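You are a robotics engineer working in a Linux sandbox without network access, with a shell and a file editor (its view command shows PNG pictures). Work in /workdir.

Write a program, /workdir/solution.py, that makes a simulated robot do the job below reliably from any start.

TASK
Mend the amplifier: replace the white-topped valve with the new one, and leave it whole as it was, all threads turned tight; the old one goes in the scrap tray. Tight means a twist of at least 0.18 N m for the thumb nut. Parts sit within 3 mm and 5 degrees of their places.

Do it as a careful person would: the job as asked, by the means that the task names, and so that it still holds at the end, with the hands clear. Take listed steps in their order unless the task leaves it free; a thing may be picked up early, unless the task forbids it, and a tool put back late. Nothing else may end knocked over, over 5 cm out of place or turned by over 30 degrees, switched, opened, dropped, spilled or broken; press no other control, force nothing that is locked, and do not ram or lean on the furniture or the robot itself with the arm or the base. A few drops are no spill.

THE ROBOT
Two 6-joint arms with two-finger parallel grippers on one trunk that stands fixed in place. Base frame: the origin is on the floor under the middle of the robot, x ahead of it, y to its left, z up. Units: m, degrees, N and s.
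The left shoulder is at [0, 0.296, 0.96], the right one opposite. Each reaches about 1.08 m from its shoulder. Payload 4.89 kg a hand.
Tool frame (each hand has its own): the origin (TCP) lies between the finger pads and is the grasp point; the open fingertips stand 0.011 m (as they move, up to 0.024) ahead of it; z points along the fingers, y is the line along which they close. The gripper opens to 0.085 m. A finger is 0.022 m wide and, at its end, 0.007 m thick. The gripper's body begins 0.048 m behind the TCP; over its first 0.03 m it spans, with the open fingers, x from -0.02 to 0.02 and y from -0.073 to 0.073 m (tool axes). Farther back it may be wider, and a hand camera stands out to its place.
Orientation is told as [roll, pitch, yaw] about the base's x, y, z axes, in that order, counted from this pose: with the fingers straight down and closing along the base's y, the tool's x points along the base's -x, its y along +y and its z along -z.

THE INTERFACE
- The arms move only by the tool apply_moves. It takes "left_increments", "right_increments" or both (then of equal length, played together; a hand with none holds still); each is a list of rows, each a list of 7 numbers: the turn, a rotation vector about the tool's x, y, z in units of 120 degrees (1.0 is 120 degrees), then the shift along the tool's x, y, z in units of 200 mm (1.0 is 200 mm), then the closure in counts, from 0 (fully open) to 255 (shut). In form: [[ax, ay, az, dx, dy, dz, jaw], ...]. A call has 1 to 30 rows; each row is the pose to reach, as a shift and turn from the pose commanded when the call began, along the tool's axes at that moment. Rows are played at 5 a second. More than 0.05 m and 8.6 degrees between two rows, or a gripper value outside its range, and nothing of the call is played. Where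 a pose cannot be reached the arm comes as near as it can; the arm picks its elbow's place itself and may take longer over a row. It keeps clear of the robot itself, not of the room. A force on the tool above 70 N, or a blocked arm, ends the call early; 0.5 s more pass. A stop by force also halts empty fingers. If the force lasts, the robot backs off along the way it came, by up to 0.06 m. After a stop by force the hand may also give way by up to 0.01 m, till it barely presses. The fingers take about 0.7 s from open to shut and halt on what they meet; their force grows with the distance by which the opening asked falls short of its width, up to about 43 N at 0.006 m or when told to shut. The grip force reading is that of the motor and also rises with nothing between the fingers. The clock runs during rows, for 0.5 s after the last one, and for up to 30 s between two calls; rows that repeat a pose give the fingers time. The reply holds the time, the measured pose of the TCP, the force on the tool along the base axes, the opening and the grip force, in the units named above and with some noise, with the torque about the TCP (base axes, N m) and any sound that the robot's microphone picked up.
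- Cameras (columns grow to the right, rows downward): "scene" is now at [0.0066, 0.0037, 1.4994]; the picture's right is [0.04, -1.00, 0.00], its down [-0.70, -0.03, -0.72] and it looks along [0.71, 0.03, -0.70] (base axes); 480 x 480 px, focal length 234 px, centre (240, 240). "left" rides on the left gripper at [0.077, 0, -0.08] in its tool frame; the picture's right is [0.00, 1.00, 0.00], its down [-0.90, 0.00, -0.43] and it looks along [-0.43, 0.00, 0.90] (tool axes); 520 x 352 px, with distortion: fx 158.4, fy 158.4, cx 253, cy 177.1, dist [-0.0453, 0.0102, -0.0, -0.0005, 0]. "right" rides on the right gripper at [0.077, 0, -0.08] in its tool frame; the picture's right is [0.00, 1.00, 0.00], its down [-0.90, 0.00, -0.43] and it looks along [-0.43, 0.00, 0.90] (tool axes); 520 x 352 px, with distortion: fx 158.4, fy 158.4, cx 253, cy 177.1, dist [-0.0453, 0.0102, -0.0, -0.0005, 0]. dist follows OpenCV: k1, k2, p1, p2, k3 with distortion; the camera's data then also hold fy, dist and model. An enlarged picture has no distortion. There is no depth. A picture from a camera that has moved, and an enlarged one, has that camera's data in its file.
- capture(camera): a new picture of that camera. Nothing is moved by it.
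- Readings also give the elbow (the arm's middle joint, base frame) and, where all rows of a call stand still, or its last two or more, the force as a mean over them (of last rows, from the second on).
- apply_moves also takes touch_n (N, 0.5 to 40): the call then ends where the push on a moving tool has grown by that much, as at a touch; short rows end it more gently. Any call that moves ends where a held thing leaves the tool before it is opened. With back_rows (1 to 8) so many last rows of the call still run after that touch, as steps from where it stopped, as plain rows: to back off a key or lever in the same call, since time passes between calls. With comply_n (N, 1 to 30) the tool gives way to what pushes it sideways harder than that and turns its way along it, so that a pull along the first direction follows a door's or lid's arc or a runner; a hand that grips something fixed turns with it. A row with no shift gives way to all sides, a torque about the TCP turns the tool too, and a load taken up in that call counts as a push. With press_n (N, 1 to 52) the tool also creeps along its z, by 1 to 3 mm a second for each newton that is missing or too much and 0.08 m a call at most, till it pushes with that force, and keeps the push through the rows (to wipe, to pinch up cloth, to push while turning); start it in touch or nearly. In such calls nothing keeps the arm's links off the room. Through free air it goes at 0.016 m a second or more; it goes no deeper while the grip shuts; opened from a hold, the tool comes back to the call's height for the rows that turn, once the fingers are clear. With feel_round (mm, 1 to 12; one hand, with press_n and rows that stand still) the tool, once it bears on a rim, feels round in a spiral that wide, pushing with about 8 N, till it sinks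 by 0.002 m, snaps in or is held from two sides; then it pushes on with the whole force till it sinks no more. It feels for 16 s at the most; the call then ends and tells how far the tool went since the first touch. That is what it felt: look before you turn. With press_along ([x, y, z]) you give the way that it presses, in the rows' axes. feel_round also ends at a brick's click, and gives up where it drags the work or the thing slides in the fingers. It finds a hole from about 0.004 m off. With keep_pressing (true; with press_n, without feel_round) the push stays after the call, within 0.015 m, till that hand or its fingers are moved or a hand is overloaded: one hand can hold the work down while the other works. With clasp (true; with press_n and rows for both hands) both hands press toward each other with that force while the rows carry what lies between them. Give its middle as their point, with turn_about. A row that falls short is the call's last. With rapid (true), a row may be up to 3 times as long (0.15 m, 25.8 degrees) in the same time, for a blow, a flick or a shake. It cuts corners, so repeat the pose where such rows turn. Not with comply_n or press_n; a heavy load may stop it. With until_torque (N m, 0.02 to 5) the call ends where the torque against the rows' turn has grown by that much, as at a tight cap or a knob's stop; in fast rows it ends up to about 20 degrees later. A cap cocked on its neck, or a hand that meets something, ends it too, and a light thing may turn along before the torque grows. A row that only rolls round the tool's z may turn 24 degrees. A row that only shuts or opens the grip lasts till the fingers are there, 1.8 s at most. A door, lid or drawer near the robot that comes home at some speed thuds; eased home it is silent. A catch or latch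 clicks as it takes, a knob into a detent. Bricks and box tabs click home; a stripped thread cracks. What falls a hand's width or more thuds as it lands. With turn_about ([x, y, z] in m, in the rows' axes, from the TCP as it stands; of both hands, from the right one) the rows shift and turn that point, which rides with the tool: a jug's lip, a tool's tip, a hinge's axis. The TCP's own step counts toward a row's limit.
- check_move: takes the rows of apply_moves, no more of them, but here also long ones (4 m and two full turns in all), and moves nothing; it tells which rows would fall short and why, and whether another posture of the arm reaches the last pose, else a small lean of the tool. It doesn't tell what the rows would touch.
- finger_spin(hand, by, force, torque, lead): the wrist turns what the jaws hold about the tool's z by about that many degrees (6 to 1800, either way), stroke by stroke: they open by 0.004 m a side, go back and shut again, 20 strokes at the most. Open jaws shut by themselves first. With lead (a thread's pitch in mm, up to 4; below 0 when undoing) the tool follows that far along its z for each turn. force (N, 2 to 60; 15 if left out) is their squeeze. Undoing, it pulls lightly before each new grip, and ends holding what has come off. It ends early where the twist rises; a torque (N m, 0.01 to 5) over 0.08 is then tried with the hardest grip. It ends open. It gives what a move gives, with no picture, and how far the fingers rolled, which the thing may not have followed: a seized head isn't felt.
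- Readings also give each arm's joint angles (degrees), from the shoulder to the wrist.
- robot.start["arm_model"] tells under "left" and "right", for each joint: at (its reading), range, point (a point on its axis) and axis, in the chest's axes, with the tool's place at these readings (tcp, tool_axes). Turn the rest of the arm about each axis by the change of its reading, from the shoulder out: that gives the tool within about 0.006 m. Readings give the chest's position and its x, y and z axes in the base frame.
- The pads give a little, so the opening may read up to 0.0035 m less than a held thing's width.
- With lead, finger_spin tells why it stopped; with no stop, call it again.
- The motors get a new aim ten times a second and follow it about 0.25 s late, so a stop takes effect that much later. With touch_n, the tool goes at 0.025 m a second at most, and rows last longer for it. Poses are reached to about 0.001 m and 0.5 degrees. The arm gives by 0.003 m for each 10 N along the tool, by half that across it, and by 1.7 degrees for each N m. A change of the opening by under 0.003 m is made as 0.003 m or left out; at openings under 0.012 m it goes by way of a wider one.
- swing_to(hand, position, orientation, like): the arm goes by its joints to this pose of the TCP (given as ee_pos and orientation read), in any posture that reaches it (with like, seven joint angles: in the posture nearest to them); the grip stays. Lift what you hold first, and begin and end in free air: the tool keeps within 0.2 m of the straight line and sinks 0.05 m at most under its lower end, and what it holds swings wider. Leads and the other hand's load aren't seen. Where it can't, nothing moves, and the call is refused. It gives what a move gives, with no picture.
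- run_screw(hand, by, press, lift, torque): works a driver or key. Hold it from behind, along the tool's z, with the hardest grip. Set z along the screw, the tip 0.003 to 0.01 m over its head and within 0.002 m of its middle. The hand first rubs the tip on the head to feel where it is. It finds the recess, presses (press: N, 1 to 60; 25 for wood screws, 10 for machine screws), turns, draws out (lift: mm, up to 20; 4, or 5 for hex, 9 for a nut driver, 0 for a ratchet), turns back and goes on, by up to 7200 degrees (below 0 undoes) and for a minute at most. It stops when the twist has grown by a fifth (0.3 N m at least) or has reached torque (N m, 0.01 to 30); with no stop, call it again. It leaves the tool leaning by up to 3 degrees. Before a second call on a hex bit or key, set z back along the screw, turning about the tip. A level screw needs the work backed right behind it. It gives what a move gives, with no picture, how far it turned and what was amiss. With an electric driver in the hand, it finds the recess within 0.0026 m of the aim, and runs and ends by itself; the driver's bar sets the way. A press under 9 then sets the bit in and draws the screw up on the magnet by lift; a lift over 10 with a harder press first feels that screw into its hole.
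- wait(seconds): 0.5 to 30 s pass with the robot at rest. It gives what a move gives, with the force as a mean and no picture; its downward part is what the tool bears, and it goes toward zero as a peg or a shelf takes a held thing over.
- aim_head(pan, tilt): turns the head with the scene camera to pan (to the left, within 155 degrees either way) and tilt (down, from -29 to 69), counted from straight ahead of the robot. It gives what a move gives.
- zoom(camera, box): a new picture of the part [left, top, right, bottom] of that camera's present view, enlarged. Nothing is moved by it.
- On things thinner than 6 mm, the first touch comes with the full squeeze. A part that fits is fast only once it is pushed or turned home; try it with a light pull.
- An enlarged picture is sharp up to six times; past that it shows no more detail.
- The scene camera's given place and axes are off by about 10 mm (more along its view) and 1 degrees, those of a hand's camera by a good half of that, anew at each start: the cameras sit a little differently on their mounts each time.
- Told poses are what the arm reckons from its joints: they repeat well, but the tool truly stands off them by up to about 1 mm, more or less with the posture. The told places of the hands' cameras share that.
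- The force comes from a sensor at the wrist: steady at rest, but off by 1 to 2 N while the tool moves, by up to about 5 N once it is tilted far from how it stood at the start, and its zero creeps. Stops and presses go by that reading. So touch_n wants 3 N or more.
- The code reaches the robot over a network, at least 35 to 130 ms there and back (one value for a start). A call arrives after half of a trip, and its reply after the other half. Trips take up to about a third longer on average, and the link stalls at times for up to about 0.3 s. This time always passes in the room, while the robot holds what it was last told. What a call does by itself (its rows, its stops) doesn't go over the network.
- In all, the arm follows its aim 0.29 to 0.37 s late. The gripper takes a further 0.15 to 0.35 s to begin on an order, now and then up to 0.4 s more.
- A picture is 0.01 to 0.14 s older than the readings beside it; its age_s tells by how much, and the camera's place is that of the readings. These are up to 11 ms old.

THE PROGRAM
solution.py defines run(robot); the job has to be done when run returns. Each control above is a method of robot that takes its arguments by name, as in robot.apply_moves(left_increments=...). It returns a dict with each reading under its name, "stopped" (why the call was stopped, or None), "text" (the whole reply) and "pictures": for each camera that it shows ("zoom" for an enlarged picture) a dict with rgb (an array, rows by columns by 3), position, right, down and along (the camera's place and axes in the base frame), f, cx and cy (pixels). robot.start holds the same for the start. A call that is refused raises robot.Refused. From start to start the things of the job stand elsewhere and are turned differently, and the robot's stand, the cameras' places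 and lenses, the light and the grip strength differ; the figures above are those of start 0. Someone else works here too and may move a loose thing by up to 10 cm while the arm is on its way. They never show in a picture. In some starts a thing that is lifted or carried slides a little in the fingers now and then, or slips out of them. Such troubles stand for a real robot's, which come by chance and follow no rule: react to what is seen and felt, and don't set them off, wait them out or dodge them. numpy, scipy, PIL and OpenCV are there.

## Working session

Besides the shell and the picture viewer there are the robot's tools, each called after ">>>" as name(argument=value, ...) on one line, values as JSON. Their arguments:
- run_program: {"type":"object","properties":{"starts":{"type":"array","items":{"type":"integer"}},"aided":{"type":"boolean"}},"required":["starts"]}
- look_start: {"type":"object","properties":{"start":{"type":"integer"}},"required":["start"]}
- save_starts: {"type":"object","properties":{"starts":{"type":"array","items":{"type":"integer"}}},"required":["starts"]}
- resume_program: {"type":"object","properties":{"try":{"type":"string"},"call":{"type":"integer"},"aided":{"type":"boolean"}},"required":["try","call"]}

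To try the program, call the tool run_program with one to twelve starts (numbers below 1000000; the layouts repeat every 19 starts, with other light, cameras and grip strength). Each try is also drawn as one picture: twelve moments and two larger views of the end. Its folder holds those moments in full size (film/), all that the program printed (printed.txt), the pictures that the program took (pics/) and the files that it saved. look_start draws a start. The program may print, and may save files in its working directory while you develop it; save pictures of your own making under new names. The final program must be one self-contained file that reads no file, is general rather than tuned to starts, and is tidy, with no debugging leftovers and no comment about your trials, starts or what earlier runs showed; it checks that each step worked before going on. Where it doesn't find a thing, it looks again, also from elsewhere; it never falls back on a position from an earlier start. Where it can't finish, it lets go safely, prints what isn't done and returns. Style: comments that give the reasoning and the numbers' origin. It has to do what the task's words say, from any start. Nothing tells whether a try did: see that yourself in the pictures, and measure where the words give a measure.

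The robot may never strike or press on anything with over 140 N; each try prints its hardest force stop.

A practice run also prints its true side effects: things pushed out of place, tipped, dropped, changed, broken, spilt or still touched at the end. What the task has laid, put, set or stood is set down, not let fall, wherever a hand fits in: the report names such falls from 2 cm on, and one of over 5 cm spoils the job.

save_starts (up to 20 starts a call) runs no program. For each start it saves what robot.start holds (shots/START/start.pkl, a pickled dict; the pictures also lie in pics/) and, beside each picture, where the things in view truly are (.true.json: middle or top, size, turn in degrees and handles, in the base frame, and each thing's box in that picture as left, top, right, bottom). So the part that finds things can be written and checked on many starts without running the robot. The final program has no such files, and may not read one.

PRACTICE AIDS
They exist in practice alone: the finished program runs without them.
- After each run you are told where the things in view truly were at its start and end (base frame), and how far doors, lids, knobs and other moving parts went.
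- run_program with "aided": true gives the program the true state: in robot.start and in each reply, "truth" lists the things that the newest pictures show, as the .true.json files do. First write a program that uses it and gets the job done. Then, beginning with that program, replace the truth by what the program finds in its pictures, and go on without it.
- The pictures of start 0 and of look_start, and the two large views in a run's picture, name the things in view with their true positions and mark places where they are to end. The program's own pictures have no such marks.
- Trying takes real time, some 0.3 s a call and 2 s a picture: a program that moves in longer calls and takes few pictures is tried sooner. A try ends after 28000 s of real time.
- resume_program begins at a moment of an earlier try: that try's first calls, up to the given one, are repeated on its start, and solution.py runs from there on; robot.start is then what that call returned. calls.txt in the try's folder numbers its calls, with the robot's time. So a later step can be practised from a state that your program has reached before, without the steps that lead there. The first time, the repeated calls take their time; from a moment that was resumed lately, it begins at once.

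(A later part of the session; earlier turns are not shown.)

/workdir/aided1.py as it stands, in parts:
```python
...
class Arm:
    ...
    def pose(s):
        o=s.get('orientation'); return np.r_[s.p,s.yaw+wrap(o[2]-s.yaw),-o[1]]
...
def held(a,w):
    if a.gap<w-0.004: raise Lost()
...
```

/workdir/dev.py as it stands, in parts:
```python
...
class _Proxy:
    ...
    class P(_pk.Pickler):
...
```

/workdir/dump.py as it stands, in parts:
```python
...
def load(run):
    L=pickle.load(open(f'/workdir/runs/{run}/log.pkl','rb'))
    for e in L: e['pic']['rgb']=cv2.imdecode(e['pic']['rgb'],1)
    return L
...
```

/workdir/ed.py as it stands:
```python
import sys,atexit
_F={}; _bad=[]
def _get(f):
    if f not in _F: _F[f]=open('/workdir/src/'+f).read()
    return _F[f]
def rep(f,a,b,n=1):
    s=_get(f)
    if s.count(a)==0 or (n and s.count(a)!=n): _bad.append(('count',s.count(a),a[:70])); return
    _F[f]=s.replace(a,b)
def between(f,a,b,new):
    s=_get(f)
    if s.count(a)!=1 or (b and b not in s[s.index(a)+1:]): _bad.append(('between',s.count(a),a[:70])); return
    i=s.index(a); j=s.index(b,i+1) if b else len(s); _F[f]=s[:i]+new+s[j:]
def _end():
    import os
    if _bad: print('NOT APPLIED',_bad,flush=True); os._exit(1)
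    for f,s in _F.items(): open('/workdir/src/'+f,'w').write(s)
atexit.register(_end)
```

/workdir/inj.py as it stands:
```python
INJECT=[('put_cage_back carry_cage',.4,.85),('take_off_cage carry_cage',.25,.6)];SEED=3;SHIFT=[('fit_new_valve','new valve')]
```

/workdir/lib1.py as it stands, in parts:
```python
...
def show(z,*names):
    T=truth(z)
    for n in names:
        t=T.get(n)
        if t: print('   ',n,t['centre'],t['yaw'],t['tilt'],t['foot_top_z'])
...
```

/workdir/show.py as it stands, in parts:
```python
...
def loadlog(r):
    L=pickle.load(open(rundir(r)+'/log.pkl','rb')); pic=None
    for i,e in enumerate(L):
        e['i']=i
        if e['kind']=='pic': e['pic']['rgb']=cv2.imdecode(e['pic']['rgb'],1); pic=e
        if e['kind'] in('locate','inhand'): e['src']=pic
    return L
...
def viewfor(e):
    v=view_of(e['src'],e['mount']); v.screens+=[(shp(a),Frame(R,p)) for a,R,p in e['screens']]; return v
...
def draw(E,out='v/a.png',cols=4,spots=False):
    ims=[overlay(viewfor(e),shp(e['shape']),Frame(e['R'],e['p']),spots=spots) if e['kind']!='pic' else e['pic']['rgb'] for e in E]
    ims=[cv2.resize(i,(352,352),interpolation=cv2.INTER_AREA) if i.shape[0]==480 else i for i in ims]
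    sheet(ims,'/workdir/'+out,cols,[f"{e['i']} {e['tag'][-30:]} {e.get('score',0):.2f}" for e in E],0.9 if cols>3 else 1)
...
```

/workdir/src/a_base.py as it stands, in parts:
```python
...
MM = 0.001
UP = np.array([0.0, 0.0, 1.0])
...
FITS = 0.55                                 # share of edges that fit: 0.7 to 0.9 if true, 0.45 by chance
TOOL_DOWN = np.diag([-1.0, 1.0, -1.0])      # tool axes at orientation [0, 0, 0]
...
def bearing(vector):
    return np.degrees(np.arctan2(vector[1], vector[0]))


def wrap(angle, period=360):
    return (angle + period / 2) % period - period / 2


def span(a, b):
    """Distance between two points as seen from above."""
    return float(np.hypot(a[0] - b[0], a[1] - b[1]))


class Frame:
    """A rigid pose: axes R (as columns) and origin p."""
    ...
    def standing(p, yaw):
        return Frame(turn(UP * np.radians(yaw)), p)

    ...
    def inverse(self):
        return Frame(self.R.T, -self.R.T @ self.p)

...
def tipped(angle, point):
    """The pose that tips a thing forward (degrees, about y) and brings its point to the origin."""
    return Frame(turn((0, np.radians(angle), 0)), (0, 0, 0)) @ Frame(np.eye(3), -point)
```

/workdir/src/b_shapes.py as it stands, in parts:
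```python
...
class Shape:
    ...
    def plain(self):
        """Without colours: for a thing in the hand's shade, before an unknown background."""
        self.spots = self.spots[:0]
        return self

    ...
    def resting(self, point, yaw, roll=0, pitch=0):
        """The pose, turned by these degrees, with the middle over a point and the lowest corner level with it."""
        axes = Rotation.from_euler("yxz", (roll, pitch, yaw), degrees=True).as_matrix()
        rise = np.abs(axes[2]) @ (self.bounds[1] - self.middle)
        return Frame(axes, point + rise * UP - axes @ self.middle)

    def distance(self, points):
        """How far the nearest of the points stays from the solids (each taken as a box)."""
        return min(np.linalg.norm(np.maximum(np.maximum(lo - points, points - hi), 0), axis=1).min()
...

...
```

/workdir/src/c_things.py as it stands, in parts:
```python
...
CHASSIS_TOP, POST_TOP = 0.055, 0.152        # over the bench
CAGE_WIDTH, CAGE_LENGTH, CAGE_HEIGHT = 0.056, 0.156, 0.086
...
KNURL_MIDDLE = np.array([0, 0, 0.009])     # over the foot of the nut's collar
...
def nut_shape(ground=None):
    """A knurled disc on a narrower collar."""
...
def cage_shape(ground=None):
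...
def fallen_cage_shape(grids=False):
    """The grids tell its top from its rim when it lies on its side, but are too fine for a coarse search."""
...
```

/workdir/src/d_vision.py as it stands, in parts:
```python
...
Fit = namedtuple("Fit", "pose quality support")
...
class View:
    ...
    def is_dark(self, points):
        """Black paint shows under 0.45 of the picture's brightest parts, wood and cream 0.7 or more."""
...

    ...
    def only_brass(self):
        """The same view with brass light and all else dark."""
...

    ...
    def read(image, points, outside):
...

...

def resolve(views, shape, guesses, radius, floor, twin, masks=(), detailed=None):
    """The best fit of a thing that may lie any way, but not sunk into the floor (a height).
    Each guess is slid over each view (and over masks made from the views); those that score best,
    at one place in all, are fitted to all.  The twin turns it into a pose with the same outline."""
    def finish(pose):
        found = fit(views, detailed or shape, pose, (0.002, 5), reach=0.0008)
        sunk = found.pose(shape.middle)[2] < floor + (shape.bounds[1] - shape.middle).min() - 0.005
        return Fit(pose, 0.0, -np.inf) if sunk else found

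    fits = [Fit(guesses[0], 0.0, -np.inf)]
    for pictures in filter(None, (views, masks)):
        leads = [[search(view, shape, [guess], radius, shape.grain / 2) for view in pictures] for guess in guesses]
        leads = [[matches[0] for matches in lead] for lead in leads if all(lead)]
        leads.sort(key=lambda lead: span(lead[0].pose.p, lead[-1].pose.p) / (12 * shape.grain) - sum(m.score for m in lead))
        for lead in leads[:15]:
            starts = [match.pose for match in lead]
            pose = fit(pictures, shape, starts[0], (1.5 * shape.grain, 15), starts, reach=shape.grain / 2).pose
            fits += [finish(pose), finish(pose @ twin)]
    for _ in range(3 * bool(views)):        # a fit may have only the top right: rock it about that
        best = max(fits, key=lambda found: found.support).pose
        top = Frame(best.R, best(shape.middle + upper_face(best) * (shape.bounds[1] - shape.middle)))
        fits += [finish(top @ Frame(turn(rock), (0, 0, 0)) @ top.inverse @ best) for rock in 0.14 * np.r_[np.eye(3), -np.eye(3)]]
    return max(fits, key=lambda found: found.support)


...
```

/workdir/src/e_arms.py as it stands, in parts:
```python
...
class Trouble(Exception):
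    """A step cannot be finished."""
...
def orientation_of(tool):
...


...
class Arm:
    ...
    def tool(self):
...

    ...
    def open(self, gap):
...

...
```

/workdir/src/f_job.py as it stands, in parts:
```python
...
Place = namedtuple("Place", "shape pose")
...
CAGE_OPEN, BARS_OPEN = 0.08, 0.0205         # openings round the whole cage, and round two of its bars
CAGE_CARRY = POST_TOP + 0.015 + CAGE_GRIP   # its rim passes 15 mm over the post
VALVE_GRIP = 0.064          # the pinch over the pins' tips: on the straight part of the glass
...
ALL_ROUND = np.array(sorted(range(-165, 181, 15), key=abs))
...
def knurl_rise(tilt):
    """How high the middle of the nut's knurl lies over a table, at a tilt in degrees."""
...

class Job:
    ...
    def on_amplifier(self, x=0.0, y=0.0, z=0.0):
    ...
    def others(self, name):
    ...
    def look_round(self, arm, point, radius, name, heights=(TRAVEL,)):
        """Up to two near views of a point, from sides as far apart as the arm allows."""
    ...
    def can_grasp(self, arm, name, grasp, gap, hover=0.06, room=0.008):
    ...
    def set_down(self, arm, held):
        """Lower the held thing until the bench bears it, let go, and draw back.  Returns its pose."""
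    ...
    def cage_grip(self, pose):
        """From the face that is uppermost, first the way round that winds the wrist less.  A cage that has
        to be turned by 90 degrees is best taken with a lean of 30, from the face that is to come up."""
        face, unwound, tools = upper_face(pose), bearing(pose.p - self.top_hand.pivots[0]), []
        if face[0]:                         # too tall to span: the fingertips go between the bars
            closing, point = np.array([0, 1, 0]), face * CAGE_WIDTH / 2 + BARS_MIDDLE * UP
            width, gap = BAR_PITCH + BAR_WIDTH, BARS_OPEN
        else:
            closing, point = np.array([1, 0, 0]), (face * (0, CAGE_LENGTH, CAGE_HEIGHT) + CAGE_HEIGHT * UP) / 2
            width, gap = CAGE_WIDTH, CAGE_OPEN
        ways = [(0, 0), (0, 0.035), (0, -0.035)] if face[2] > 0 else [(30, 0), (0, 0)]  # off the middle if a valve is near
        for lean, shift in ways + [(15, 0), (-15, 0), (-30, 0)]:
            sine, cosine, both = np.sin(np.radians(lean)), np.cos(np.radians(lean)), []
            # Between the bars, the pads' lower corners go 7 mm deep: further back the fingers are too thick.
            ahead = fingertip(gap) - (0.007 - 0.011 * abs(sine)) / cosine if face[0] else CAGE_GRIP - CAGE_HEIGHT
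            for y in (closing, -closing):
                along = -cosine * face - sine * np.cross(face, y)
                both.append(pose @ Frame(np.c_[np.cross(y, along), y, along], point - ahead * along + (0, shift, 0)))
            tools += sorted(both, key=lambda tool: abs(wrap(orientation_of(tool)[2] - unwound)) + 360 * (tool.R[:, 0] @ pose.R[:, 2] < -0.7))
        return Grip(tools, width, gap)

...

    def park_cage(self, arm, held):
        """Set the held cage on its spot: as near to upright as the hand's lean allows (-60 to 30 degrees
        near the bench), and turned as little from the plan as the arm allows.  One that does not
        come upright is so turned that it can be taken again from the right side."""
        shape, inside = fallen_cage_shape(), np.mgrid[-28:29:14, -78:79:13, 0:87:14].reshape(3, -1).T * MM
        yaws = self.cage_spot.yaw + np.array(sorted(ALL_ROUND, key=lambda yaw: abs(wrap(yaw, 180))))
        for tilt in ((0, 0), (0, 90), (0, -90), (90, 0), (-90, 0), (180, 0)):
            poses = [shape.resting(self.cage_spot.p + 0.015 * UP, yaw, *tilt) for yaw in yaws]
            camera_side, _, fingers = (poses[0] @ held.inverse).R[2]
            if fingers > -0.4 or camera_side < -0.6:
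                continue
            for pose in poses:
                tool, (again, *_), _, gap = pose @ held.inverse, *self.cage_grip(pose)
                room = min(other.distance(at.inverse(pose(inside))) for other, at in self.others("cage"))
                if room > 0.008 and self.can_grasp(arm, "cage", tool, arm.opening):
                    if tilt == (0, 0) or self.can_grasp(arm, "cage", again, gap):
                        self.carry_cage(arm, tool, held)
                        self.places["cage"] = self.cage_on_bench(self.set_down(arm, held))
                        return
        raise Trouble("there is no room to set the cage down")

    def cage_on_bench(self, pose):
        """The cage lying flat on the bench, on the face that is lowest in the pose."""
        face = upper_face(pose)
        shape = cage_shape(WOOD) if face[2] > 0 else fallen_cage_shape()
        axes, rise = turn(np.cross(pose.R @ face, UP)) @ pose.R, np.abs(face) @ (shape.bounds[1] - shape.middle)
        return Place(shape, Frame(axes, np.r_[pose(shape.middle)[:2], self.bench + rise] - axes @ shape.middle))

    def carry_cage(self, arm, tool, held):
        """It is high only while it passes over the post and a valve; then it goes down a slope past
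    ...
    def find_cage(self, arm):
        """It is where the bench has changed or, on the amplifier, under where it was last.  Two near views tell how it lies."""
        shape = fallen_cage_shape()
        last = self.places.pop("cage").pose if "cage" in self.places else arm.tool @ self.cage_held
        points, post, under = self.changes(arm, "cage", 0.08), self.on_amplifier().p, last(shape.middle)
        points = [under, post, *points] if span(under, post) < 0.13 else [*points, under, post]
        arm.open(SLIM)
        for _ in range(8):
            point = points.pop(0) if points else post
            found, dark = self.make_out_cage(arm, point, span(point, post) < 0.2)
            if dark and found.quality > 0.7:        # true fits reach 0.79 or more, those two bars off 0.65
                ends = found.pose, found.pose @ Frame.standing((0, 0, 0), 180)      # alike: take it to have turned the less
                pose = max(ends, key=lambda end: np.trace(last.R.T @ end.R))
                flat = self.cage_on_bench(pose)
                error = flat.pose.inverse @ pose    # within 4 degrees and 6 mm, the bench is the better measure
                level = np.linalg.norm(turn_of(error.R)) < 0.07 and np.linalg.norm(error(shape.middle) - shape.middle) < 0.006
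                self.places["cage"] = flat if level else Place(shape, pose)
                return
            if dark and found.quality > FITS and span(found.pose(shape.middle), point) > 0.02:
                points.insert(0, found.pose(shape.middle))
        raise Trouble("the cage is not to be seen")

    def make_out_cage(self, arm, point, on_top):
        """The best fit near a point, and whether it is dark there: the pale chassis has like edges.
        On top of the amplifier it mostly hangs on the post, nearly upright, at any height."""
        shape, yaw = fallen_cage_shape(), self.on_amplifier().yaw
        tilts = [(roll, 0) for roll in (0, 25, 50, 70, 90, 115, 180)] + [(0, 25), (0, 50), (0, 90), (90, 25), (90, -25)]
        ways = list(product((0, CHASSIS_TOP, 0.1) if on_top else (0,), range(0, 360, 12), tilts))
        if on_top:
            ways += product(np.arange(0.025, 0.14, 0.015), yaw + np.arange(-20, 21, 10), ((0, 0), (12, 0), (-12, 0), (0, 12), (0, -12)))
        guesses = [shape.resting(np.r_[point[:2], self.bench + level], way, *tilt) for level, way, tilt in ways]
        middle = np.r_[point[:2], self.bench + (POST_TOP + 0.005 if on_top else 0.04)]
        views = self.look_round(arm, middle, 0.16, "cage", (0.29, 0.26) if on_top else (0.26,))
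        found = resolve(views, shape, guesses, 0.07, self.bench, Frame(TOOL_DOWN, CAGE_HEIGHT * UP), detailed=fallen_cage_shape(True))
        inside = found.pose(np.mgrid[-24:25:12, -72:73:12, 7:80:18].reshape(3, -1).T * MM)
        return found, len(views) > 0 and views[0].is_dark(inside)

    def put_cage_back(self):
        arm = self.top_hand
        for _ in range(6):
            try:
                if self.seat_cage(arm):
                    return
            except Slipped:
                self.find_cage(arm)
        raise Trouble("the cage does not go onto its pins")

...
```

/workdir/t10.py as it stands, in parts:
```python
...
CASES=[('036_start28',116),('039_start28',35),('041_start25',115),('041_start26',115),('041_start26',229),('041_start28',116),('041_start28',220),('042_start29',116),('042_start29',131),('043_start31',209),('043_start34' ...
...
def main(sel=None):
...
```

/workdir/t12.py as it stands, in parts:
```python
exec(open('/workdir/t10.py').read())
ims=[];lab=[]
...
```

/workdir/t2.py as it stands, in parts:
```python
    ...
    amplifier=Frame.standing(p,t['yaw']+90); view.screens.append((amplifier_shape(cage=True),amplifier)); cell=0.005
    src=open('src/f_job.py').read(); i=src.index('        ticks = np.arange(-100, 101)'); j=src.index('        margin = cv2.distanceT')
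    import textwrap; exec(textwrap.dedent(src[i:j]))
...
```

>>> run_program(starts=[69,78,81,53,80,79,83], aided=true)

```text
start 69: the program ran to its end; ended at 566 s after 220 calls; force stops 0; side effects: va cage on the floor; picture: runs/047_start69/film.png
truly, at the start (base frame, m): guitar amplifier middle [0.45, -0.125, 0.926], turned -89.0 degrees; valve cage middle [0.429, -0.125, 0.948], turned -89.0 degrees; brown output valve middle [0.43, -0.168, 0.934], turned -89.0 degrees; new valve middle [0.493, 0.102, 0.904], turned -116.0 degrees; thumb nut middle [0.429, -0.125, 0.998], turned -89.0 degrees; white-topped valve middle [0.428, -0.082, 0.937], turned -89.0 degrees; scrap top [0.5, 0.325, 0.854], turned -98.0 degrees; valve holder middle [0.493, 0.102, 0.861], turned -116.0 degrees; guitar pick middle [0.659, -0.225, 0.857], turned -70.0 degrees; scrap tray middle [0.5, 0.325, 0.865], turned -98.0 degrees; guitar pick middle [0.689, -0.256, 0.857], turned -30.0 degrees; guitar tuner middle [0.7, -0.13, 0.865], turned -90.0 degrees; offcut dish middle [0.705, 0.07, 0.871], turned -90.0 degrees
truly, at the end (base frame, m): guitar amplifier middle [0.45, -0.125, 0.926], turned -89.0 degrees; valve cage middle [-0.011, -1.321, 0.043], turned -55.0 degrees; brown output valve middle [0.43, -0.168, 0.934], turned -89.0 degrees; new valve middle [0.427, -0.082, 0.937], turned -89.0 degrees; thumb nut middle [0.413, -0.345, 0.857], turned -165.0 degrees; white-topped valve middle [0.505, 0.328, 0.87], turned -99.0 degrees; scrap top [0.5, 0.325, 0.854], turned -98.0 degrees; scrap tray middle [0.5, 0.325, 0.865], turned -98.0 degrees
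truly, parts that move: tuner power key slides from 0 (shut) to 2 (open) mm: -0 at the start, -0 to -0 on the way, -0 at the end; a string tuning key turns from -3600 (shut) to 1080 (open) degrees: 0 at the start, 0 to 0 on the way, 0 at the end; d string tuning key turns from -3600 (shut) to 1080 (open) degrees: 0 at the start, 0 to 0 on the way, 0 at the end; low e string tuning key turns from -3600 (shut) to 1080 (open) degrees: 0 at the start, 0 to 0 on the way, 0 at the end
142.6 take_off_nut/unscrew_nut/park_nut/carry_nut/carry ['stopped in row 16 (right hand): the held thing left the tool; the commanded']
INJ take_off 8 / 25
SHIFT new valve [54 -50 0]
INJ put_cage 11 / 21
375.1 put_cage_back/seat_cage/carry_cage ['heard: thud, thud, thud']
GAVE UP Trouble('the cage is not to be seen') ['run:1807', 'g:1908', 'put_cage_back:1646', 'g:1908', 'find_cage:1622']
Stopped, because the cage is not to be seen. Not done: put the cage back; put the nut back and tighten it.
time 566.1

start 78: the program ran to its end; ended at 583 s after 262 calls; force stops 0; side effects: none; picture: runs/047_start78/film.png
truly, at the start (base frame, m): guitar amplifier middle [0.637, -0.14, 0.926], turned -78.0 degrees; valve cage middle [0.617, -0.145, 0.948], turned -78.0 degrees; brown output valve middle [0.626, -0.187, 0.934], turned -78.0 degrees; new valve middle [0.78, 0.091, 0.904], turned -94.0 degrees; thumb nut middle [0.617, -0.145, 0.998], turned -78.0 degrees; white-topped valve middle [0.608, -0.103, 0.937], turned -78.0 degrees; scrap top [0.677, 0.293, 0.854], turned -120.0 degrees
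truly, at the end (base frame, m): guitar amplifier middle [0.637, -0.14, 0.926], turned -78.0 degrees; valve cage middle [0.617, -0.144, 0.948], turned -77.0 degrees; brown output valve middle [0.625, -0.187, 0.934], turned -78.0 degrees; new valve middle [0.607, -0.103, 0.938], turned -78.0 degrees; thumb nut middle [0.617, -0.145, 0.998], turned -59.0 degrees; white-topped valve middle [0.676, 0.298, 0.87], turned 60.0 degrees; scrap top [0.677, 0.293, 0.854], turned -120.0 degrees
truly, parts that move: tuner power key slides from 0 (shut) to 2 (open) mm: -0 at the start, -0 to -0 on the way, -0 at the end; low e string tuning key turns from -3600 (shut) to 1080 (open) degrees: 0 at the start, 0 to 0 on the way, 0 at the end; a string tuning key turns from -3600 (shut) to 1080 (open) degrees: 0 at the start, 0 to 0 on the way, 0 at the end; d string tuning key turns from -3600 (shut) to 1080 (open) degrees: 0 at the start, 0 to 0 on the way, 0 at the end
INJ take_off 6 / 25
167.7 take_off_cage/park_cage/carry_cage ['heard: thud']
SHIFT new valve [-55 -52 0]
INJ put_cage 17 / 21
The amplifier is mended.
time 583.4

start 81: the program ran to its end; ended at 616 s after 276 calls; force stops 0; side effects: none; picture: runs/047_start81/film.png
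truly, at the start (base frame, m): guitar amplifier middle [0.651, -0.058, 0.926], turned -77.0 degrees; valve cage middle [0.63, -0.063, 0.948], turned -77.0 degrees; brown output valve middle [0.64, -0.105, 0.934], turned -77.0 degrees; new valve middle [0.601, 0.135, 0.904], turned -114.0 degrees; thumb nut middle [0.63, -0.063, 0.998], turned -77.0 degrees; white-topped valve middle [0.62, -0.021, 0.937], turned -77.0 degrees; scrap top [0.623, 0.297, 0.854], turned -71.0 degrees; scrap tray middle [0.623, 0.297, 0.865], turned -71.0 degrees; valve holder middle [0.601, 0.135, 0.861], turned -114.0 degrees
truly, at the end (base frame, m): guitar amplifier middle [0.65, -0.058, 0.926], turned -77.0 degrees; valve cage middle [0.63, -0.063, 0.948], turned -77.0 degrees; brown output valve middle [0.64, -0.105, 0.934], turned -77.0 degrees; new valve middle [0.62, -0.021, 0.937], turned -77.0 degrees; thumb nut middle [0.63, -0.063, 0.998], turned -59.0 degrees; white-topped valve middle [0.622, 0.298, 0.87], turned 109.0 degrees; scrap top [0.623, 0.297, 0.854], turned -71.0 degrees; scrap tray middle [0.623, 0.297, 0.865], turned -71.0 degrees
truly, parts that move: a string tuning key turns from -3600 (shut) to 1080 (open) degrees: 0 at the start, 0 to 0 on the way, 0 at the end; tuner power key slides from 0 (shut) to 2 (open) mm: -0 at the start, -0 to -0 on the way, -0 at the end; d string tuning key turns from -3600 (shut) to 1080 (open) degrees: 0 at the start, 0 to 0 on the way, 0 at the end; low e string tuning key turns from -3600 (shut) to 1080 (open) degrees: 0 at the start, 0 to 0 on the way, 0 at the end
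INJ take_off 6 / 24
176.2 take_off_cage/park_cage/carry_cage ['heard: thud']
SHIFT new valve [69 9 0]
INJ put_cage 8 / 20
The amplifier is mended.
time 615.5

start 53: the program ran to its end; ended at 546 s after 206 calls; force stops 0; side effects: none; picture: runs/047_start53/film.png
truly, at the start (base frame, m): guitar amplifier middle [0.711, -0.137, 0.926], turned -103.0 degrees; valve cage middle [0.691, -0.133, 0.948], turned -103.0 degrees; brown output valve middle [0.681, -0.175, 0.934], turned -103.0 degrees; new valve middle [0.74, 0.084, 0.904], turned -89.0 degrees; thumb nut middle [0.691, -0.133, 0.998], turned -103.0 degrees; white-topped valve middle [0.7, -0.091, 0.937], turned -103.0 degrees; scrap top [0.698, 0.21, 0.854], turned -86.0 degrees; scrap tray middle [0.698, 0.21, 0.865], turned -86.0 degrees
truly, at the end (base frame, m): guitar amplifier middle [0.711, -0.137, 0.926], turned -103.0 degrees; valve cage middle [0.705, -0.25, 0.958], turned -113.0 degrees; brown output valve middle [0.68, -0.174, 0.935], turned -103.0 degrees; new valve middle [0.7, -0.091, 0.937], turned -103.0 degrees; thumb nut middle [0.662, -0.353, 0.857], turned 86.0 degrees; white-topped valve middle [0.698, 0.21, 0.87], turned 104.0 degrees; scrap top [0.698, 0.21, 0.854], turned -86.0 degrees
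truly, parts that move: tuner power key slides from 0 (shut) to 2 (open) mm: -0 at the start, -0 to -0 on the way, -0 at the end; low e string tuning key turns from -3600 (shut) to 1080 (open) degrees: 0 at the start, 0 to 0 on the way, 0 at the end; a string tuning key turns from -3600 (shut) to 1080 (open) degrees: 0 at the start, 0 to 0 on the way, 0 at the end; d string tuning key turns from -3600 (shut) to 1080 (open) degrees: 0 at the start, 0 to 0 on the way, 0 at the end
INJ take_off 6 / 24
170.7 take_off_cage/park_cage/carry_cage ['heard: thud']
SHIFT new valve [-61 -4 0]
INJ put_cage 13 / 20
GAVE UP Trouble('the cage is not to be seen') ['run:1807', 'g:1908', 'put_cage_back:1646', 'g:1908', 'find_cage:1622']
Stopped, because the cage is not to be seen. Not done: put the cage back; put the nut back and tighten it.
time 545.6

start 80: the program ran to its end; ended at 366 s after 173 calls; force stops 0; side effects: none; picture: runs/047_start80/film.png
truly, at the start (base frame, m): guitar amplifier middle [0.65, 0.373, 0.926], turned -49.0 degrees; valve cage middle [0.634, 0.359, 0.948], turned -49.0 degrees; brown output valve middle [0.663, 0.327, 0.934], turned -49.0 degrees; new valve middle [0.497, 0.485, 0.904], turned -47.0 degrees; thumb nut middle [0.634, 0.359, 0.998], turned -49.0 degrees; white-topped valve middle [0.606, 0.392, 0.937], turned -49.0 degrees; scrap top [0.283, 0.646, 0.854], turned -35.0 degrees; valve holder middle [0.497, 0.485, 0.861], turned -47.0 degrees; scrap tray middle [0.283, 0.646, 0.865], turned -35.0 degrees; offcut dish middle [0.661, 0.619, 0.871], turned -45.0 degrees; d string tuning key middle [0.636, 0.734, 0.872], turned to 0.0 degrees (shut -3600.0, open 1080.0); a string tuning key middle [0.664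, 0.706, 0.872], turned to 0.0 degrees (shut -3600.0, open 1080.0); fret wire box middle [0.537, 0.792, 0.863], turned -48.0 degrees; low e string tuning key middle [0.693, 0.678, 0.872], turned to 0.0 degrees (shut -3600.0, open 1080.0)
truly, at the end (base frame, m): guitar amplifier middle [0.65, 0.373, 0.926], turned -49.0 degrees; valve cage middle [0.847, 0.174, 0.893], turned 147.0 degrees; brown output valve middle [0.663, 0.327, 0.934], turned -49.0 degrees; new valve middle [0.497, 0.485, 0.904], turned -47.0 degrees; thumb nut middle [0.787, 0.093, 0.857], turned -161.0 degrees; white-topped valve middle [0.606, 0.392, 0.937], turned -49.0 degrees; scrap top [0.283, 0.646, 0.854], turned -35.0 degrees; valve holder middle [0.497, 0.485, 0.861], turned -47.0 degrees
truly, parts that move: d string tuning key turns from -3600 (shut) to 1080 (open) degrees: 0 at the start, 0 to 0 on the way, 0 at the end; a string tuning key turns from -3600 (shut) to 1080 (open) degrees: 0 at the start, 0 to 0 on the way, 0 at the end; low e string tuning key turns from -3600 (shut) to 1080 (open) degrees: 0 at the start, 0 to 0 on the way, 0 at the end; tuner power key slides from 0 (shut) to 2 (open) mm: -0 at the start, -0 to -0 on the way, -0 at the end
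INJ take_off 14 / 24
202.2 take_off_cage/park_cage/carry_cage/carry ['stopped in row 6 (left hand): the held thing left the tool; the commanded p']
GAVE UP Trouble('the cage cannot be stood aside') ['run:1807', 'g:1908', 'take_off_cage:1553']
Stopped, because the cage cannot be stood aside. Not done: take off the cage; put the white-topped valve in the tray; fit the new valve; put the cage back; put the nut back and tighten it.
time 365.7

start 79: the program ran to its end; ended at 654 s after 301 calls; force stops 0; side effects: none; picture: runs/047_start79/film.png
truly, at the start (base frame, m): guitar amplifier middle [0.678, -0.069, 0.926], turned -114.0 degrees; valve cage middle [0.659, -0.061, 0.948], turned -114.0 degrees; brown output valve middle [0.642, -0.1, 0.934], turned -114.0 degrees; new valve middle [0.667, 0.138, 0.904], turned -82.0 degrees; thumb nut middle [0.659, -0.061, 0.998], turned -114.0 degrees; white-topped valve middle [0.676, -0.021, 0.937], turned -114.0 degrees; scrap top [0.746, 0.277, 0.854], turned -78.0 degrees; valve holder middle [0.667, 0.138, 0.861], turned -82.0 degrees; scrap tray middle [0.746, 0.277, 0.865], turned -78.0 degrees
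truly, at the end (base frame, m): guitar amplifier middle [0.678, -0.069, 0.926], turned -114.0 degrees; valve cage middle [0.659, -0.06, 0.948], turned -114.0 degrees; brown output valve middle [0.642, -0.1, 0.934], turned -114.0 degrees; new valve middle [0.676, -0.021, 0.937], turned -114.0 degrees; thumb nut middle [0.659, -0.061, 0.998], turned -124.0 degrees; white-topped valve middle [0.745, 0.274, 0.87], turned 102.0 degrees; scrap top [0.746, 0.277, 0.854], turned -78.0 degrees
truly, parts that move: tuner power key slides from 0 (shut) to 2 (open) mm: -0 at the start, -0 to -0 on the way, -0 at the end; low e string tuning key turns from -3600 (shut) to 1080 (open) degrees: 0 at the start, 0 to 0 on the way, 0 at the end; a string tuning key turns from -3600 (shut) to 1080 (open) degrees: 0 at the start, 0 to 0 on the way, 0 at the end; d string tuning key turns from -3600 (shut) to 1080 (open) degrees: 0 at the start, 0 to 0 on the way, 0 at the end
INJ take_off 14 / 25
SHIFT new valve [29 47 0]
INJ put_cage 16 / 21
415.8 put_cage_back/seat_cage/carry_cage ['stopped in row 6 (right hand): the held thing left the tool; the commanded ']
457.9 put_cage_back/seat_cage/carry_cage ['stopped in row 6 (right hand): the held thing left the tool; the commanded ']
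The amplifier is mended.
time 654.1

start 83: the program ran to its end; ended at 615 s after 292 calls; force stops 0; side effects: none; picture: runs/047_start83/film.png
truly, at the start (base frame, m): guitar amplifier middle [0.731, -0.193, 0.926], turned -120.0 degrees; valve cage middle [0.713, -0.182, 0.948], turned -120.0 degrees; brown output valve middle [0.692, -0.22, 0.934], turned -120.0 degrees; new valve middle [0.801, 0.091, 0.904], turned -100.0 degrees; thumb nut middle [0.713, -0.182, 0.998], turned -120.0 degrees; white-topped valve middle [0.735, -0.145, 0.937], turned -120.0 degrees; scrap top [0.762, 0.239, 0.854], turned -63.0 degrees
truly, at the end (base frame, m): guitar amplifier middle [0.731, -0.193, 0.926], turned -120.0 degrees; valve cage middle [0.713, -0.182, 0.948], turned -120.0 degrees; brown output valve middle [0.692, -0.22, 0.934], turned -120.0 degrees; new valve middle [0.734, -0.145, 0.937], turned -120.0 degrees; thumb nut middle [0.713, -0.182, 0.998], turned -117.0 degrees; white-topped valve middle [0.764, 0.243, 0.87], turned 116.0 degrees; scrap top [0.762, 0.239, 0.854], turned -63.0 degrees
truly, parts that move: tuner power key slides from 0 (shut) to 2 (open) mm: -0 at the start, -0 to -0 on the way, -0 at the end; low e string tuning key turns from -3600 (shut) to 1080 (open) degrees: 0 at the start, 0 to 0 on the way, -0 at the end; a string tuning key turns from -3600 (shut) to 1080 (open) degrees: 0 at the start, 0 to 0 on the way, -0 at the end; d string tuning key turns from -3600 (shut) to 1080 (open) degrees: 0 at the start, 0 to 0 on the way, -0 at the end
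INJ take_off 13 / 25
SHIFT new valve [31 57 0]
INJ put_cage 20 / 30
The amplifier is mended.
time 614.7
```

```bash
cd /workdir; python3 show.py 047_start80 see 100 400 | cut -c1-190; echo; python3 show.py 047_start53 see 200 400 | cut -c1-190 | tail -16; python3 - <<'E'
exec(open('/workdir/show.py').read().split("if __name__")[0])
L=loadlog('047_start53'); E=[e for e in L if e['kind']=='locate' and e.get('radius')=='res' and 'put_cage' in e['tag']][:4]
L=loadlog('047_start80'); E+=[e for e in L if e['kind']=='locate' and 'take_off_cage' in e['tag']][2:10]
draw(E,cols=4)
E
```

```text
101 161.1 take_off_cage/pick_cage/pick/see LOC l r0.008 s=0.62 d[0.2 0.1 0.3] 0.1 tilt0.0 guitar a err[1.3 -0.1 1.2] -0.1 tt0
104 168.9 NOTE STATE 84 find_cage
112 180.3 take_off_cage/find_cage/make_out_cage LOC l rres s=0.83 d[36.1 68.0 32.4] 30.6 tilt23.4 valve ca err[-7.9 14.7 -38.4] -0.4 tt23
116 193.4 take_off_cage/pick_cage/pick/watch/see LOC l r0.015 s=0.65 d[-0.2 -0.1 0.0] 0.3 tilt23.4 valve ca err[-8.1 14.6 -38.3] -0.1 tt23
120 197.8 take_off_cage/pick_cage/pick/see LOC l r0.008 s=0.60 d[-0.0 -0.2 0.5] -0.0 tilt23.4 valve ca err[-8.2 14.3 -37.8] -0.1 tt23
124 202.2 NOTE STATE 100 find_cage
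132 212.8 take_off_cage/find_cage/make_out_cage LOC l rres s=0.49 d[67.1 64.1 107.2] -142.3 tilt168.5 white-to err[-21.1 -28.4 65.4] 176.7 tt0
137 242.4 take_off_cage/find_cage/make_out_cage LOC l rres s=0.85 d[27.5 -1.5 29.1] 42.2 tilt86.6 valve ca err[-33.6 -25.1 -2.7] 6.2 tt87
141 258.4 take_off_cage/pick_cage/pick/watch/see LOC l r0.015 s=0.39 d[0.6 0.8 1.1] 0.1 tilt90.0 valve ca err[-33.1 -24.3 -2.7] 6.3 tt87
145 262.8 take_off_cage/pick_cage/pick/see LOC l r0.008 s=0.53 d[-0.4 0.6 0.6] -0.5 tilt90.0 valve ca err[-34.4 -23.7 -2.1] 5.8 tt87
156 290.3 take_off_cage/pick_cage/pick/watch/see LOC l r0.015 s=0.74 d[0.2 -1.3 1.2] -0.2 tilt180.0 valve ca err[1.6 0.1 43.4] 179.7 tt180
160 294.6 take_off_cage/pick_cage/pick/see LOC l r0.008 s=0.50 d[0.0 0.1 0.9] 0.0 tilt180.0 valve ca err[1.6 0.2 44.3] 179.7 tt180
169 307.2 take_off_cage/pick_cage/pick/watch/see LOC l r0.015 s=0.72 d[0.3 0.4 1.2] 0.1 tilt180.0 valve ca err[1.1 -0.2 43.4] 179.9 tt180
173 311.6 take_off_cage/pick_cage/pick/see LOC l r0.008 s=0.56 d[-0.2 -0.2 0.9] -0.2 tilt180.0 valve ca err[0.9 -0.4 44.3] 179.7 tt180
182 324.5 take_off_cage/pick_cage/pick/watch/see LOC l r0.015 s=0.72 d[0.5 -0.3 1.4] 0.4 tilt180.0 valve ca err[1.2 -0.7 43.6] 180.0 tt180
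186 328.9 take_off_cage/pick_cage/pick/see LOC l r0.008 s=0.55 d[-0.4 0.1 0.5] -0.3 tilt180.0 valve ca err[0.8 -0.6 44.1] 179.7 tt180
195 341.9 take_off_cage/pick_cage/pick/watch/see LOC l r0.015 s=0.72 d[0.2 -0.1 1.4] 0.4 tilt180.0 valve ca err[1.6 -0.4 43.6] 179.4 tt180
199 346.3 take_off_cage/pick_cage/pick/see LOC l r0.008 s=0.57 d[-0.1 -0.1 0.5] -0.3 tilt180.0 valve ca err[1.5 -0.5 44.1] 179.2 tt180
206 358.2 NOTE STATE 169 giveup

202 349.0 fit_new_valve INH l r s=0.79 d[0.2 0.3 0.1] -0.1 tilt0.2 new valv err[0.4 -0.9 0.4] 0.0 tt1
204 349.0 fit_new_valve/see LOC l r0.008 s=0.68 d[0.2 0.1 -0.1] 0.0 tilt0.0 guitar a err[-0.1 -1.1 0.2] 0.2 tt0
211 357.7 fit_new_valve INH l r s=0.71 d[-0.8 0.2 0.1] -0.3 tilt0.6 new valv err[-0.3 -0.1 0.0] 0.1 tt1
216 362.3 fit_new_valve/see LOC l r0.008 s=0.70 d[-0.0 0.1 -0.1] -0.1 tilt0.0 guitar a err[-0.2 -1.0 0.1] 0.2 tt0
218 366.5 NOTE STATE 166 put_cage_back
221 369.7 put_cage_back/seat_cage/watch/see LOC r r0.008 s=0.57 d[0.2 0.0 -0.5] 0.2 tilt0.0 guitar a err[0.1 -1.0 -0.4] 0.3 tt0
224 373.5 put_cage_back/seat_cage/pick_cage/pick/watch/see LOC r r0.015 s=0.87 d[1.1 -1.0 1.1] -0.0 tilt0.0 valve ca err[0.4 -0.4 0.4] 0.3 tt0
228 377.8 put_cage_back/seat_cage/pick_cage/pick/see LOC r r0.008 s=0.68 d[0.1 0.0 0.4] -0.0 tilt0.0 valve ca err[0.5 -0.3 0.8] 0.3 tt0
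231 385.6 NOTE STATE 175 find_cage
239 396.8 put_cage_back/find_cage/make_out_cage LOC r rres s=0.54 d[-13.2 -91.2 147.6] 155.7 tilt166.4 valve ca err[-22.1 2.4 40.1] 178.7 tt39
244 422.1 put_cage_back/find_cage/make_out_cage LOC r rres s=0.50 d[-4.2 46.0 78.6] 166.6 tilt165.9 new valv err[-13.6 3.8 38.2] 179.6 tt1
249 450.6 put_cage_back/find_cage/make_out_cage LOC r rres s=0.35 d[19.8 36.7 92.1] 1.5 tilt168.2 valve ca err[102.0 -36.3 -15.3] 24.5 tt39
254 466.3 put_cage_back/find_cage/make_out_cage LOC r rres s=0.48 d[-3.5 39.4 68.0] -7.8 tilt154.2 new valv err[-12.9 -2.8 27.6] 5.2 tt1
259 495.0 put_cage_back/find_cage/make_out_cage LOC r rres s=0.51 d[-2.8 45.8 68.0] -13.5 tilt170.6 new valv err[-12.2 3.6 27.5] -0.5 tt1
264 519.7 put_cage_back/find_cage/make_out_cage LOC r rres s=0.36 d[-52.6 77.2 140.7] 179.9 tilt170.1 new valv err[-62.0 34.9 100.3] -167.1 tt1
265 519.7 NOTE STATE 202 giveup
```

View /workdir/v/a.png

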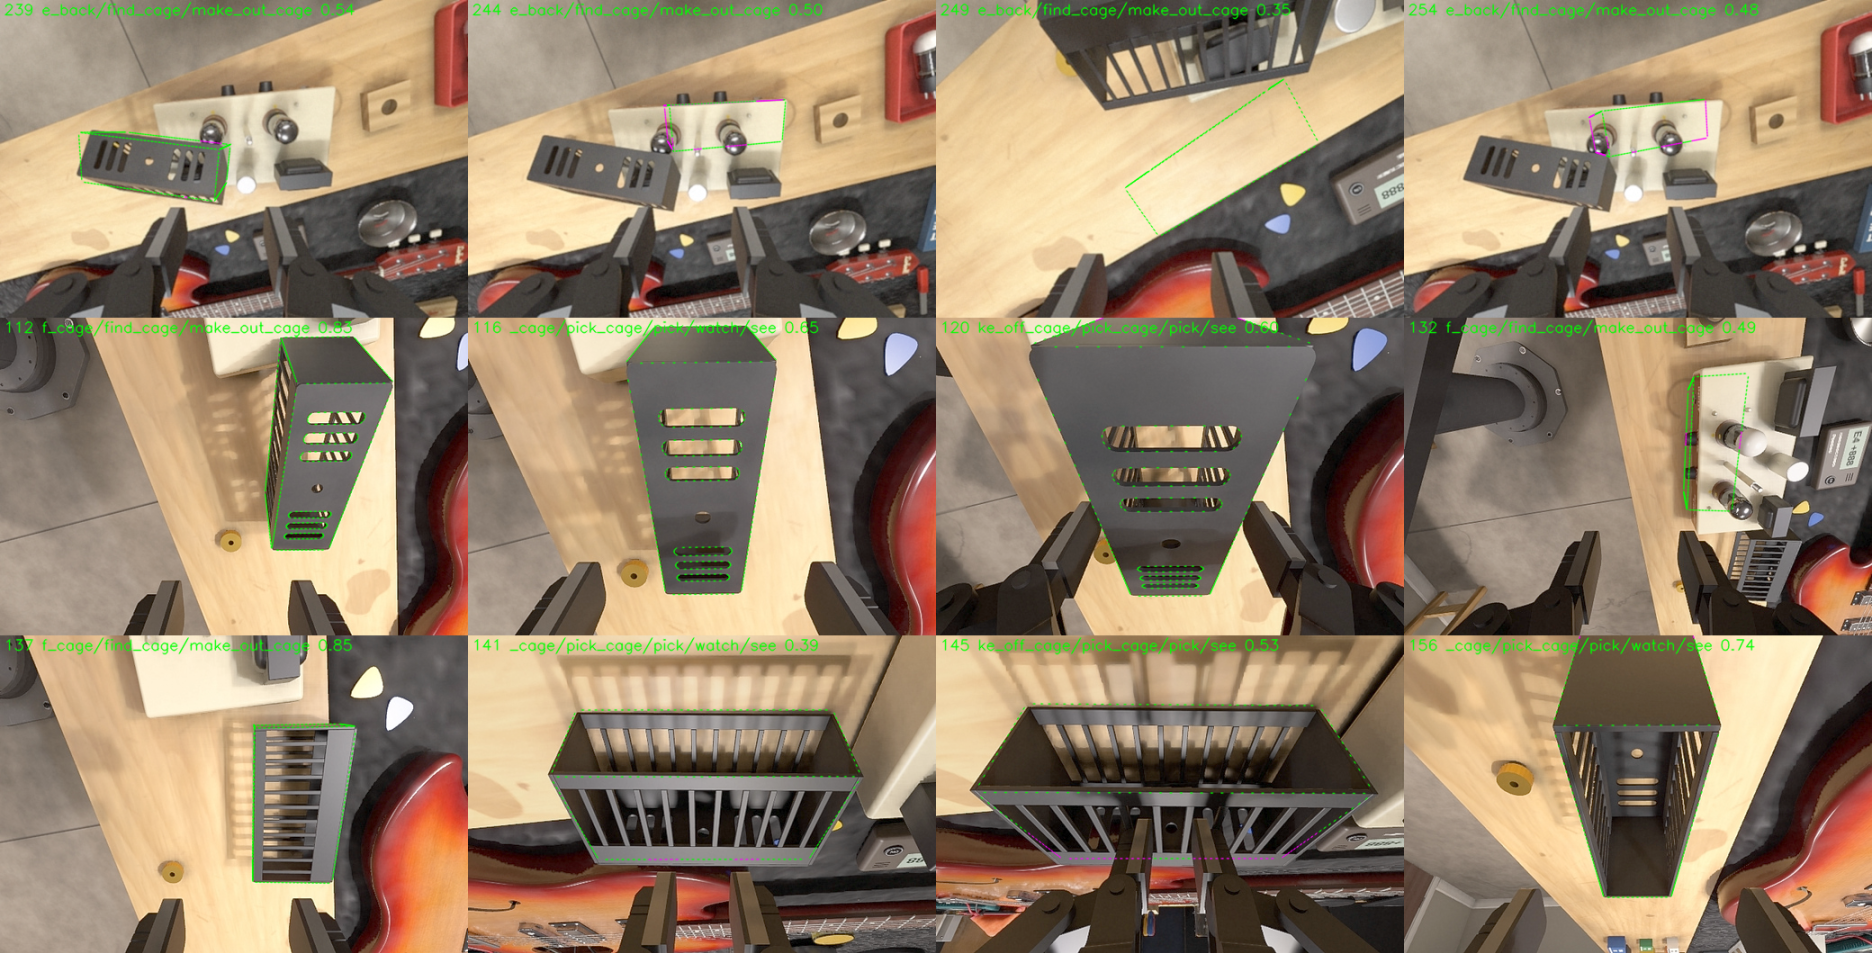

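```bash
cd /workdir && cat > p1.py <<'E'
from ed import *
rep('f_job.py','''            tools += sorted(both, key=lambda tool: abs(wrap(orientation_of(tool)[2] - unwound)) + 360 * (tool.R[:, 0] @ pose.R[:, 2] < -0.7))
''','''            both = [tool for tool in both if lean < 30 or tool.R[:, 0] @ pose.R[:, 2] > -0.7]      # not from the rim's side
            tools += sorted(both, key=lambda tool: abs(wrap(orientation_of(tool)[2] - unwound)))
''')
between('f_job.py','    def park_cage(self, arm, held):','    def cage_on_bench','''    def park_cage(self, arm, held):
        """Set the held cage on its spot: as near to upright as the hand's lean allows (-60 to 30 degrees
        near the bench), and turned as little from the plan as the arm allows.  One that does not
        come upright is, if that can be, so turned that it can be taken again from the right side."""
        def is_free(pose):
            return all(shape.distance(at.inverse(pose(CAGE_BODY))) > 0.012 for shape, at in self.others("cage"))

        def is_handy(pose):
            (tool, *_), _, gap = self.cage_grip(pose)
            return pose.tilt < 1 or self.can_grasp(arm, "cage", tool, gap)

        yaws = self.cage_spot.yaw + np.array(sorted(ALL_ROUND, key=lambda yaw: abs(wrap(yaw, 180))))
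        for tilt in ((0, 0), (0, 90), (0, -90), (90, 0), (-90, 0), (180, 0)):
            poses = [cage_shape().resting(self.cage_spot.p + 0.015 * UP, yaw, *tilt) for yaw in yaws]
            camera_side, _, fingers = (poses[0] @ held.inverse).R[2]
            if fingers < -0.4 and camera_side > -0.6:
                poses = [pose for pose in poses if is_free(pose) and self.can_grasp(arm, "cage", pose @ held.inverse, arm.opening)]
                if poses:
                    break
        else:
            raise Trouble("there is no room to set the cage down")
        self.carry_cage(arm, next(filter(is_handy, poses), poses[0]) @ held.inverse, held)
        self.places["cage"] = self.cage_on_bench(self.set_down(arm, held))

''')
rep('f_job.py','''CAGE_CARRY = POST''','''CAGE_BODY = np.mgrid[-24:25:12, -72:73:12, 7:80:18].reshape(3, -1).T * MM     # points that fill it
CAGE_CARRY = POST''')
rep('f_job.py','''            found, dark = self.make_out_cage(arm, point, span(point, post) < 0.2)
            if dark and found.quality > 0.7:        # true fits reach 0.79 or more, those two bars off 0.65
''','''            found = self.make_out_cage(arm, point, span(point, post) < 0.2)
            if found.quality > CAGE_FITS:
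''')
rep('f_job.py','if dark and found.quality > FITS and','if found.quality > FITS and')
between('f_job.py','    def make_out_cage','    def put_cage_back','''    def make_out_cage(self, arm, point, on_top):
        """The best fit near a point.  On top of the amplifier it mostly hangs on the post, nearly upright."""
        def best_of(guesses, radius):       # the pale chassis has like edges, so it has to be dark there
            return resolve(views, shape, guesses, radius, self.bench, Frame(TOOL_DOWN, CAGE_HEIGHT * UP),
                           detailed=fallen_cage_shape(True), plausible=lambda pose: views[0].is_dark(pose(CAGE_BODY)))

        shape, middle = fallen_cage_shape(), np.r_[point[:2], self.bench + (POST_TOP + 0.005 if on_top else 0.04)]
        views = self.look_round(arm, middle, 0.16, "cage", (0.29, 0.26) if on_top else (0.26,))
        tilts = [(roll, 0) for roll in (0, 25, 50, 70, 90, 115, 180)] + [(0, 25), (0, 50), (0, 90), (90, 25), (90, -25)]
        ways = list(product((0, CHASSIS_TOP, 0.1) if on_top else (0,), range(0, 360, 12), tilts))
        if on_top:
            yaws = self.on_amplifier().yaw + np.arange(-20, 21, 10)
            ways += product(np.arange(0.025, 0.14, 0.015), yaws, ((0, 0), (12, 0), (-12, 0), (0, 12), (0, -12)))
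        found = best_of([shape.resting(np.r_[point[:2], self.bench + level], yaw, *tilt) for level, yaw, tilt in ways], 0.07)
        if 0 < found.quality < CAGE_FITS:   # a poor fit still tells its place and its long axis
            point, yaw = found.pose(shape.middle), bearing(found.pose.R[:, 1]) - 90
            ways = product(np.arange(0, 0.12, 0.015) if on_top else (0,), range(0, 360, 15), range(-45, 46, 15))
            guesses = [shape.resting(np.r_[point[:2], self.bench + level], yaw, *tilt) for level, *tilt in ways]
            guesses = [guess for guess in guesses if abs(guess(shape.middle)[2] - point[2]) < 0.06] or guesses
            found = max(found, best_of(guesses, 0.04), key=lambda entry: entry.support)
        return found

''')
rep('f_job.py','CAGE_CARRY = POST','CAGE_FITS = 0.7             # share of its edges: true fits reach 0.79 or more, those two bars off 0.65\nCAGE_CARRY = POST')
rep('d_vision.py','masks=(), detailed=None):','masks=(), detailed=None, plausible=lambda pose: True):')
rep('d_vision.py','return Fit(pose, 0.0, -np.inf) if sunk else found','return found if plausible(found.pose) and not sunk else Fit(pose, 0.0, -np.inf)')
E
python3 p1.py; python3 build.py; cat > t11.py <<'E'
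exec(open('/workdir/t10.py').read())
CASES+=[('047_start53',239),('047_start53',244),('047_start80',132),('047_start80',112),('047_start80',137)]
def attempt(views,point,A):
    job=Job.__new__(Job); job.bench=.85; job.places={'amplifier':Place(None,A)}
    job.look_round=lambda *a: views
    return job.make_out_cage(None,point,span(point,A.p)<0.2)
main(sys.argv[1:])
E
time J=2 python3 t11.py 047 046_start78 045_start6 039
```

```text
1827 lines
unused [] []
039_start28 35 true [-57 -301 78] tilt 90 | q 0.44 sup -8 err 205 tilt 165  18s
045_start60 227 true [82 -106 93] tilt 17 | q 0.37 sup -15 err 186 tilt 113  15s
045_start60 232 true [82 -106 93] tilt 17 | q 0.53 sup 29 err 119 tilt 98  41s
045_start62 226 true [-95 -287 37] tilt 90 | q 0.82 sup 362 err 2 tilt 89  12s
045_start64 226 true [82 -57 96] tilt 15 | q 0.82 sup 328 err 3 tilt 15  50s
046_start78 113 true [-0 -9 110] tilt 8 | q 0.58 sup 75 err 15 tilt 7  48s
047_start53 239 true [41 -111 108] tilt 39 | q 0.78 sup 206 err 1 tilt 39  43s
047_start53 244 true [41 -111 108] tilt 39 | q 0.44 sup -1 err 163 tilt 162  38s
047_start80 132 true [90 -223 31] tilt 87 | q 0.49 sup 7 err 269 tilt 131  40s
047_start80 112 true [29 -201 70] tilt 23 | q 0.82 sup 273 err 1 tilt 23  13s
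047_start80 137 true [90 -223 31] tilt 87 | q 0.85 sup 368 err 1 tilt 87  13s
real	3m5.931s
user	5m33.029s
sys	0m0.555s
```

```bash
cd /workdir && cat > t14.py <<'E'
exec(open('/workdir/t10.py').read())
import os
def nutcases():
    out=[]
    for d in sorted(glob.glob('/workdir/runs/0[34]*')):
        try: L=pickle.load(open(d+'/log.pkl','rb'))
        except Exception: continue
        out+=[(d,k) for k,e in enumerate(L) if e['kind']=='locate' and e.get('radius')=='res' and 'find_nut' in e['tag']]
    return out
def nut(c):
    L=loadlog(c[0]); k=c[1]; e=L[k]; P=[]; j=k-1
    while j>0 and not(L[j]['kind']=='locate' or L[j]['kind']=='note'):
        if L[j]['kind']=='pic' and 'look_round' in L[j]['tag']: P.append(L[j])
        j-=1
    t=e['src']['truth'].get('thumb nut')
    if not P or not t: return ''
    views=[viewfor(dict(e,src=p)) for p in P[::-1][-2:]]
    g=Frame(*e['guess']); best=g(KNURL_MIDDLE)-(knurl_rise(0)-.01)*UP; shape=nut_shape().plain()
    guesses = [Frame.standing(best + (knurl_rise(tilt) - 0.01) * UP, way) @ tipped(tilt, KNURL_MIDDLE) for tilt in (0, 25, 50, 70, 90, 110, 130, 155, 180) for way in range(0, 360, 20 if tilt % 180 else 360)]
    f=resolve(views, shape, guesses, 0.02, .85, Frame(TOOL_DOWN, 2 * KNURL_MIDDLE), [view.only_brass() for view in views])
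    old=Frame(e['R'],e['p'])
    return f"{c[0][-11:]} {k} tt {t.get('tilt')} old q {e['score']:.2f} err {1000*np.linalg.norm(old((0,0,.007))-t['centre']):.0f} tilt {old.tilt:.0f} | new q {f.quality:.2f} err {1000*np.linalg.norm(f.pose((0,0,.007))-t['centre']):.0f} tilt {f.pose.tilt:.0f}"
with mp.Pool(2) as p:
    for s in p.imap(nut,nutcases()): print(s,flush=True)
E
time python3 t14.py
```

```text
044_start57 102 tt 180 old q 0.72 err 1 tilt 178 | new q 0.73 err 1 tilt 179
044_start57 126 tt 180 old q 0.73 err 1 tilt 179 | new q 0.72 err 1 tilt 179
044_start57 153 tt 90 old q 0.79 err 2 tilt 90 | new q 0.81 err 2 tilt 90
044_start57 180 tt 0 old q 0.85 err 1 tilt 1 | new q 0.85 err 1 tilt 1
045_start51 263 tt 0 old q 0.85 err 2 tilt 0 | new q 0.85 err 2 tilt 0
045_start52 260 tt 90 old q 0.79 err 1 tilt 89 | new q 0.79 err 1 tilt 89
045_start62 311 tt 0 old q 0.84 err 1 tilt 2 | new q 0.84 err 1 tilt 2
047_start69 101 tt 0 old q 0.86 err 3 tilt 1 | new q 0.86 err 3 tilt 1
047_start81 289 tt 0 old q 0.83 err 1 tilt 1 | new q 0.83 err 1 tilt 1
real	0m36.618s
user	1m2.543s
sys	0m0.724s
```

```bash
cd /workdir && echo "INJECT=[];SEED=1" > inj.py && python3 build.py inj.py dev.py
```

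```text
1932 lines
```

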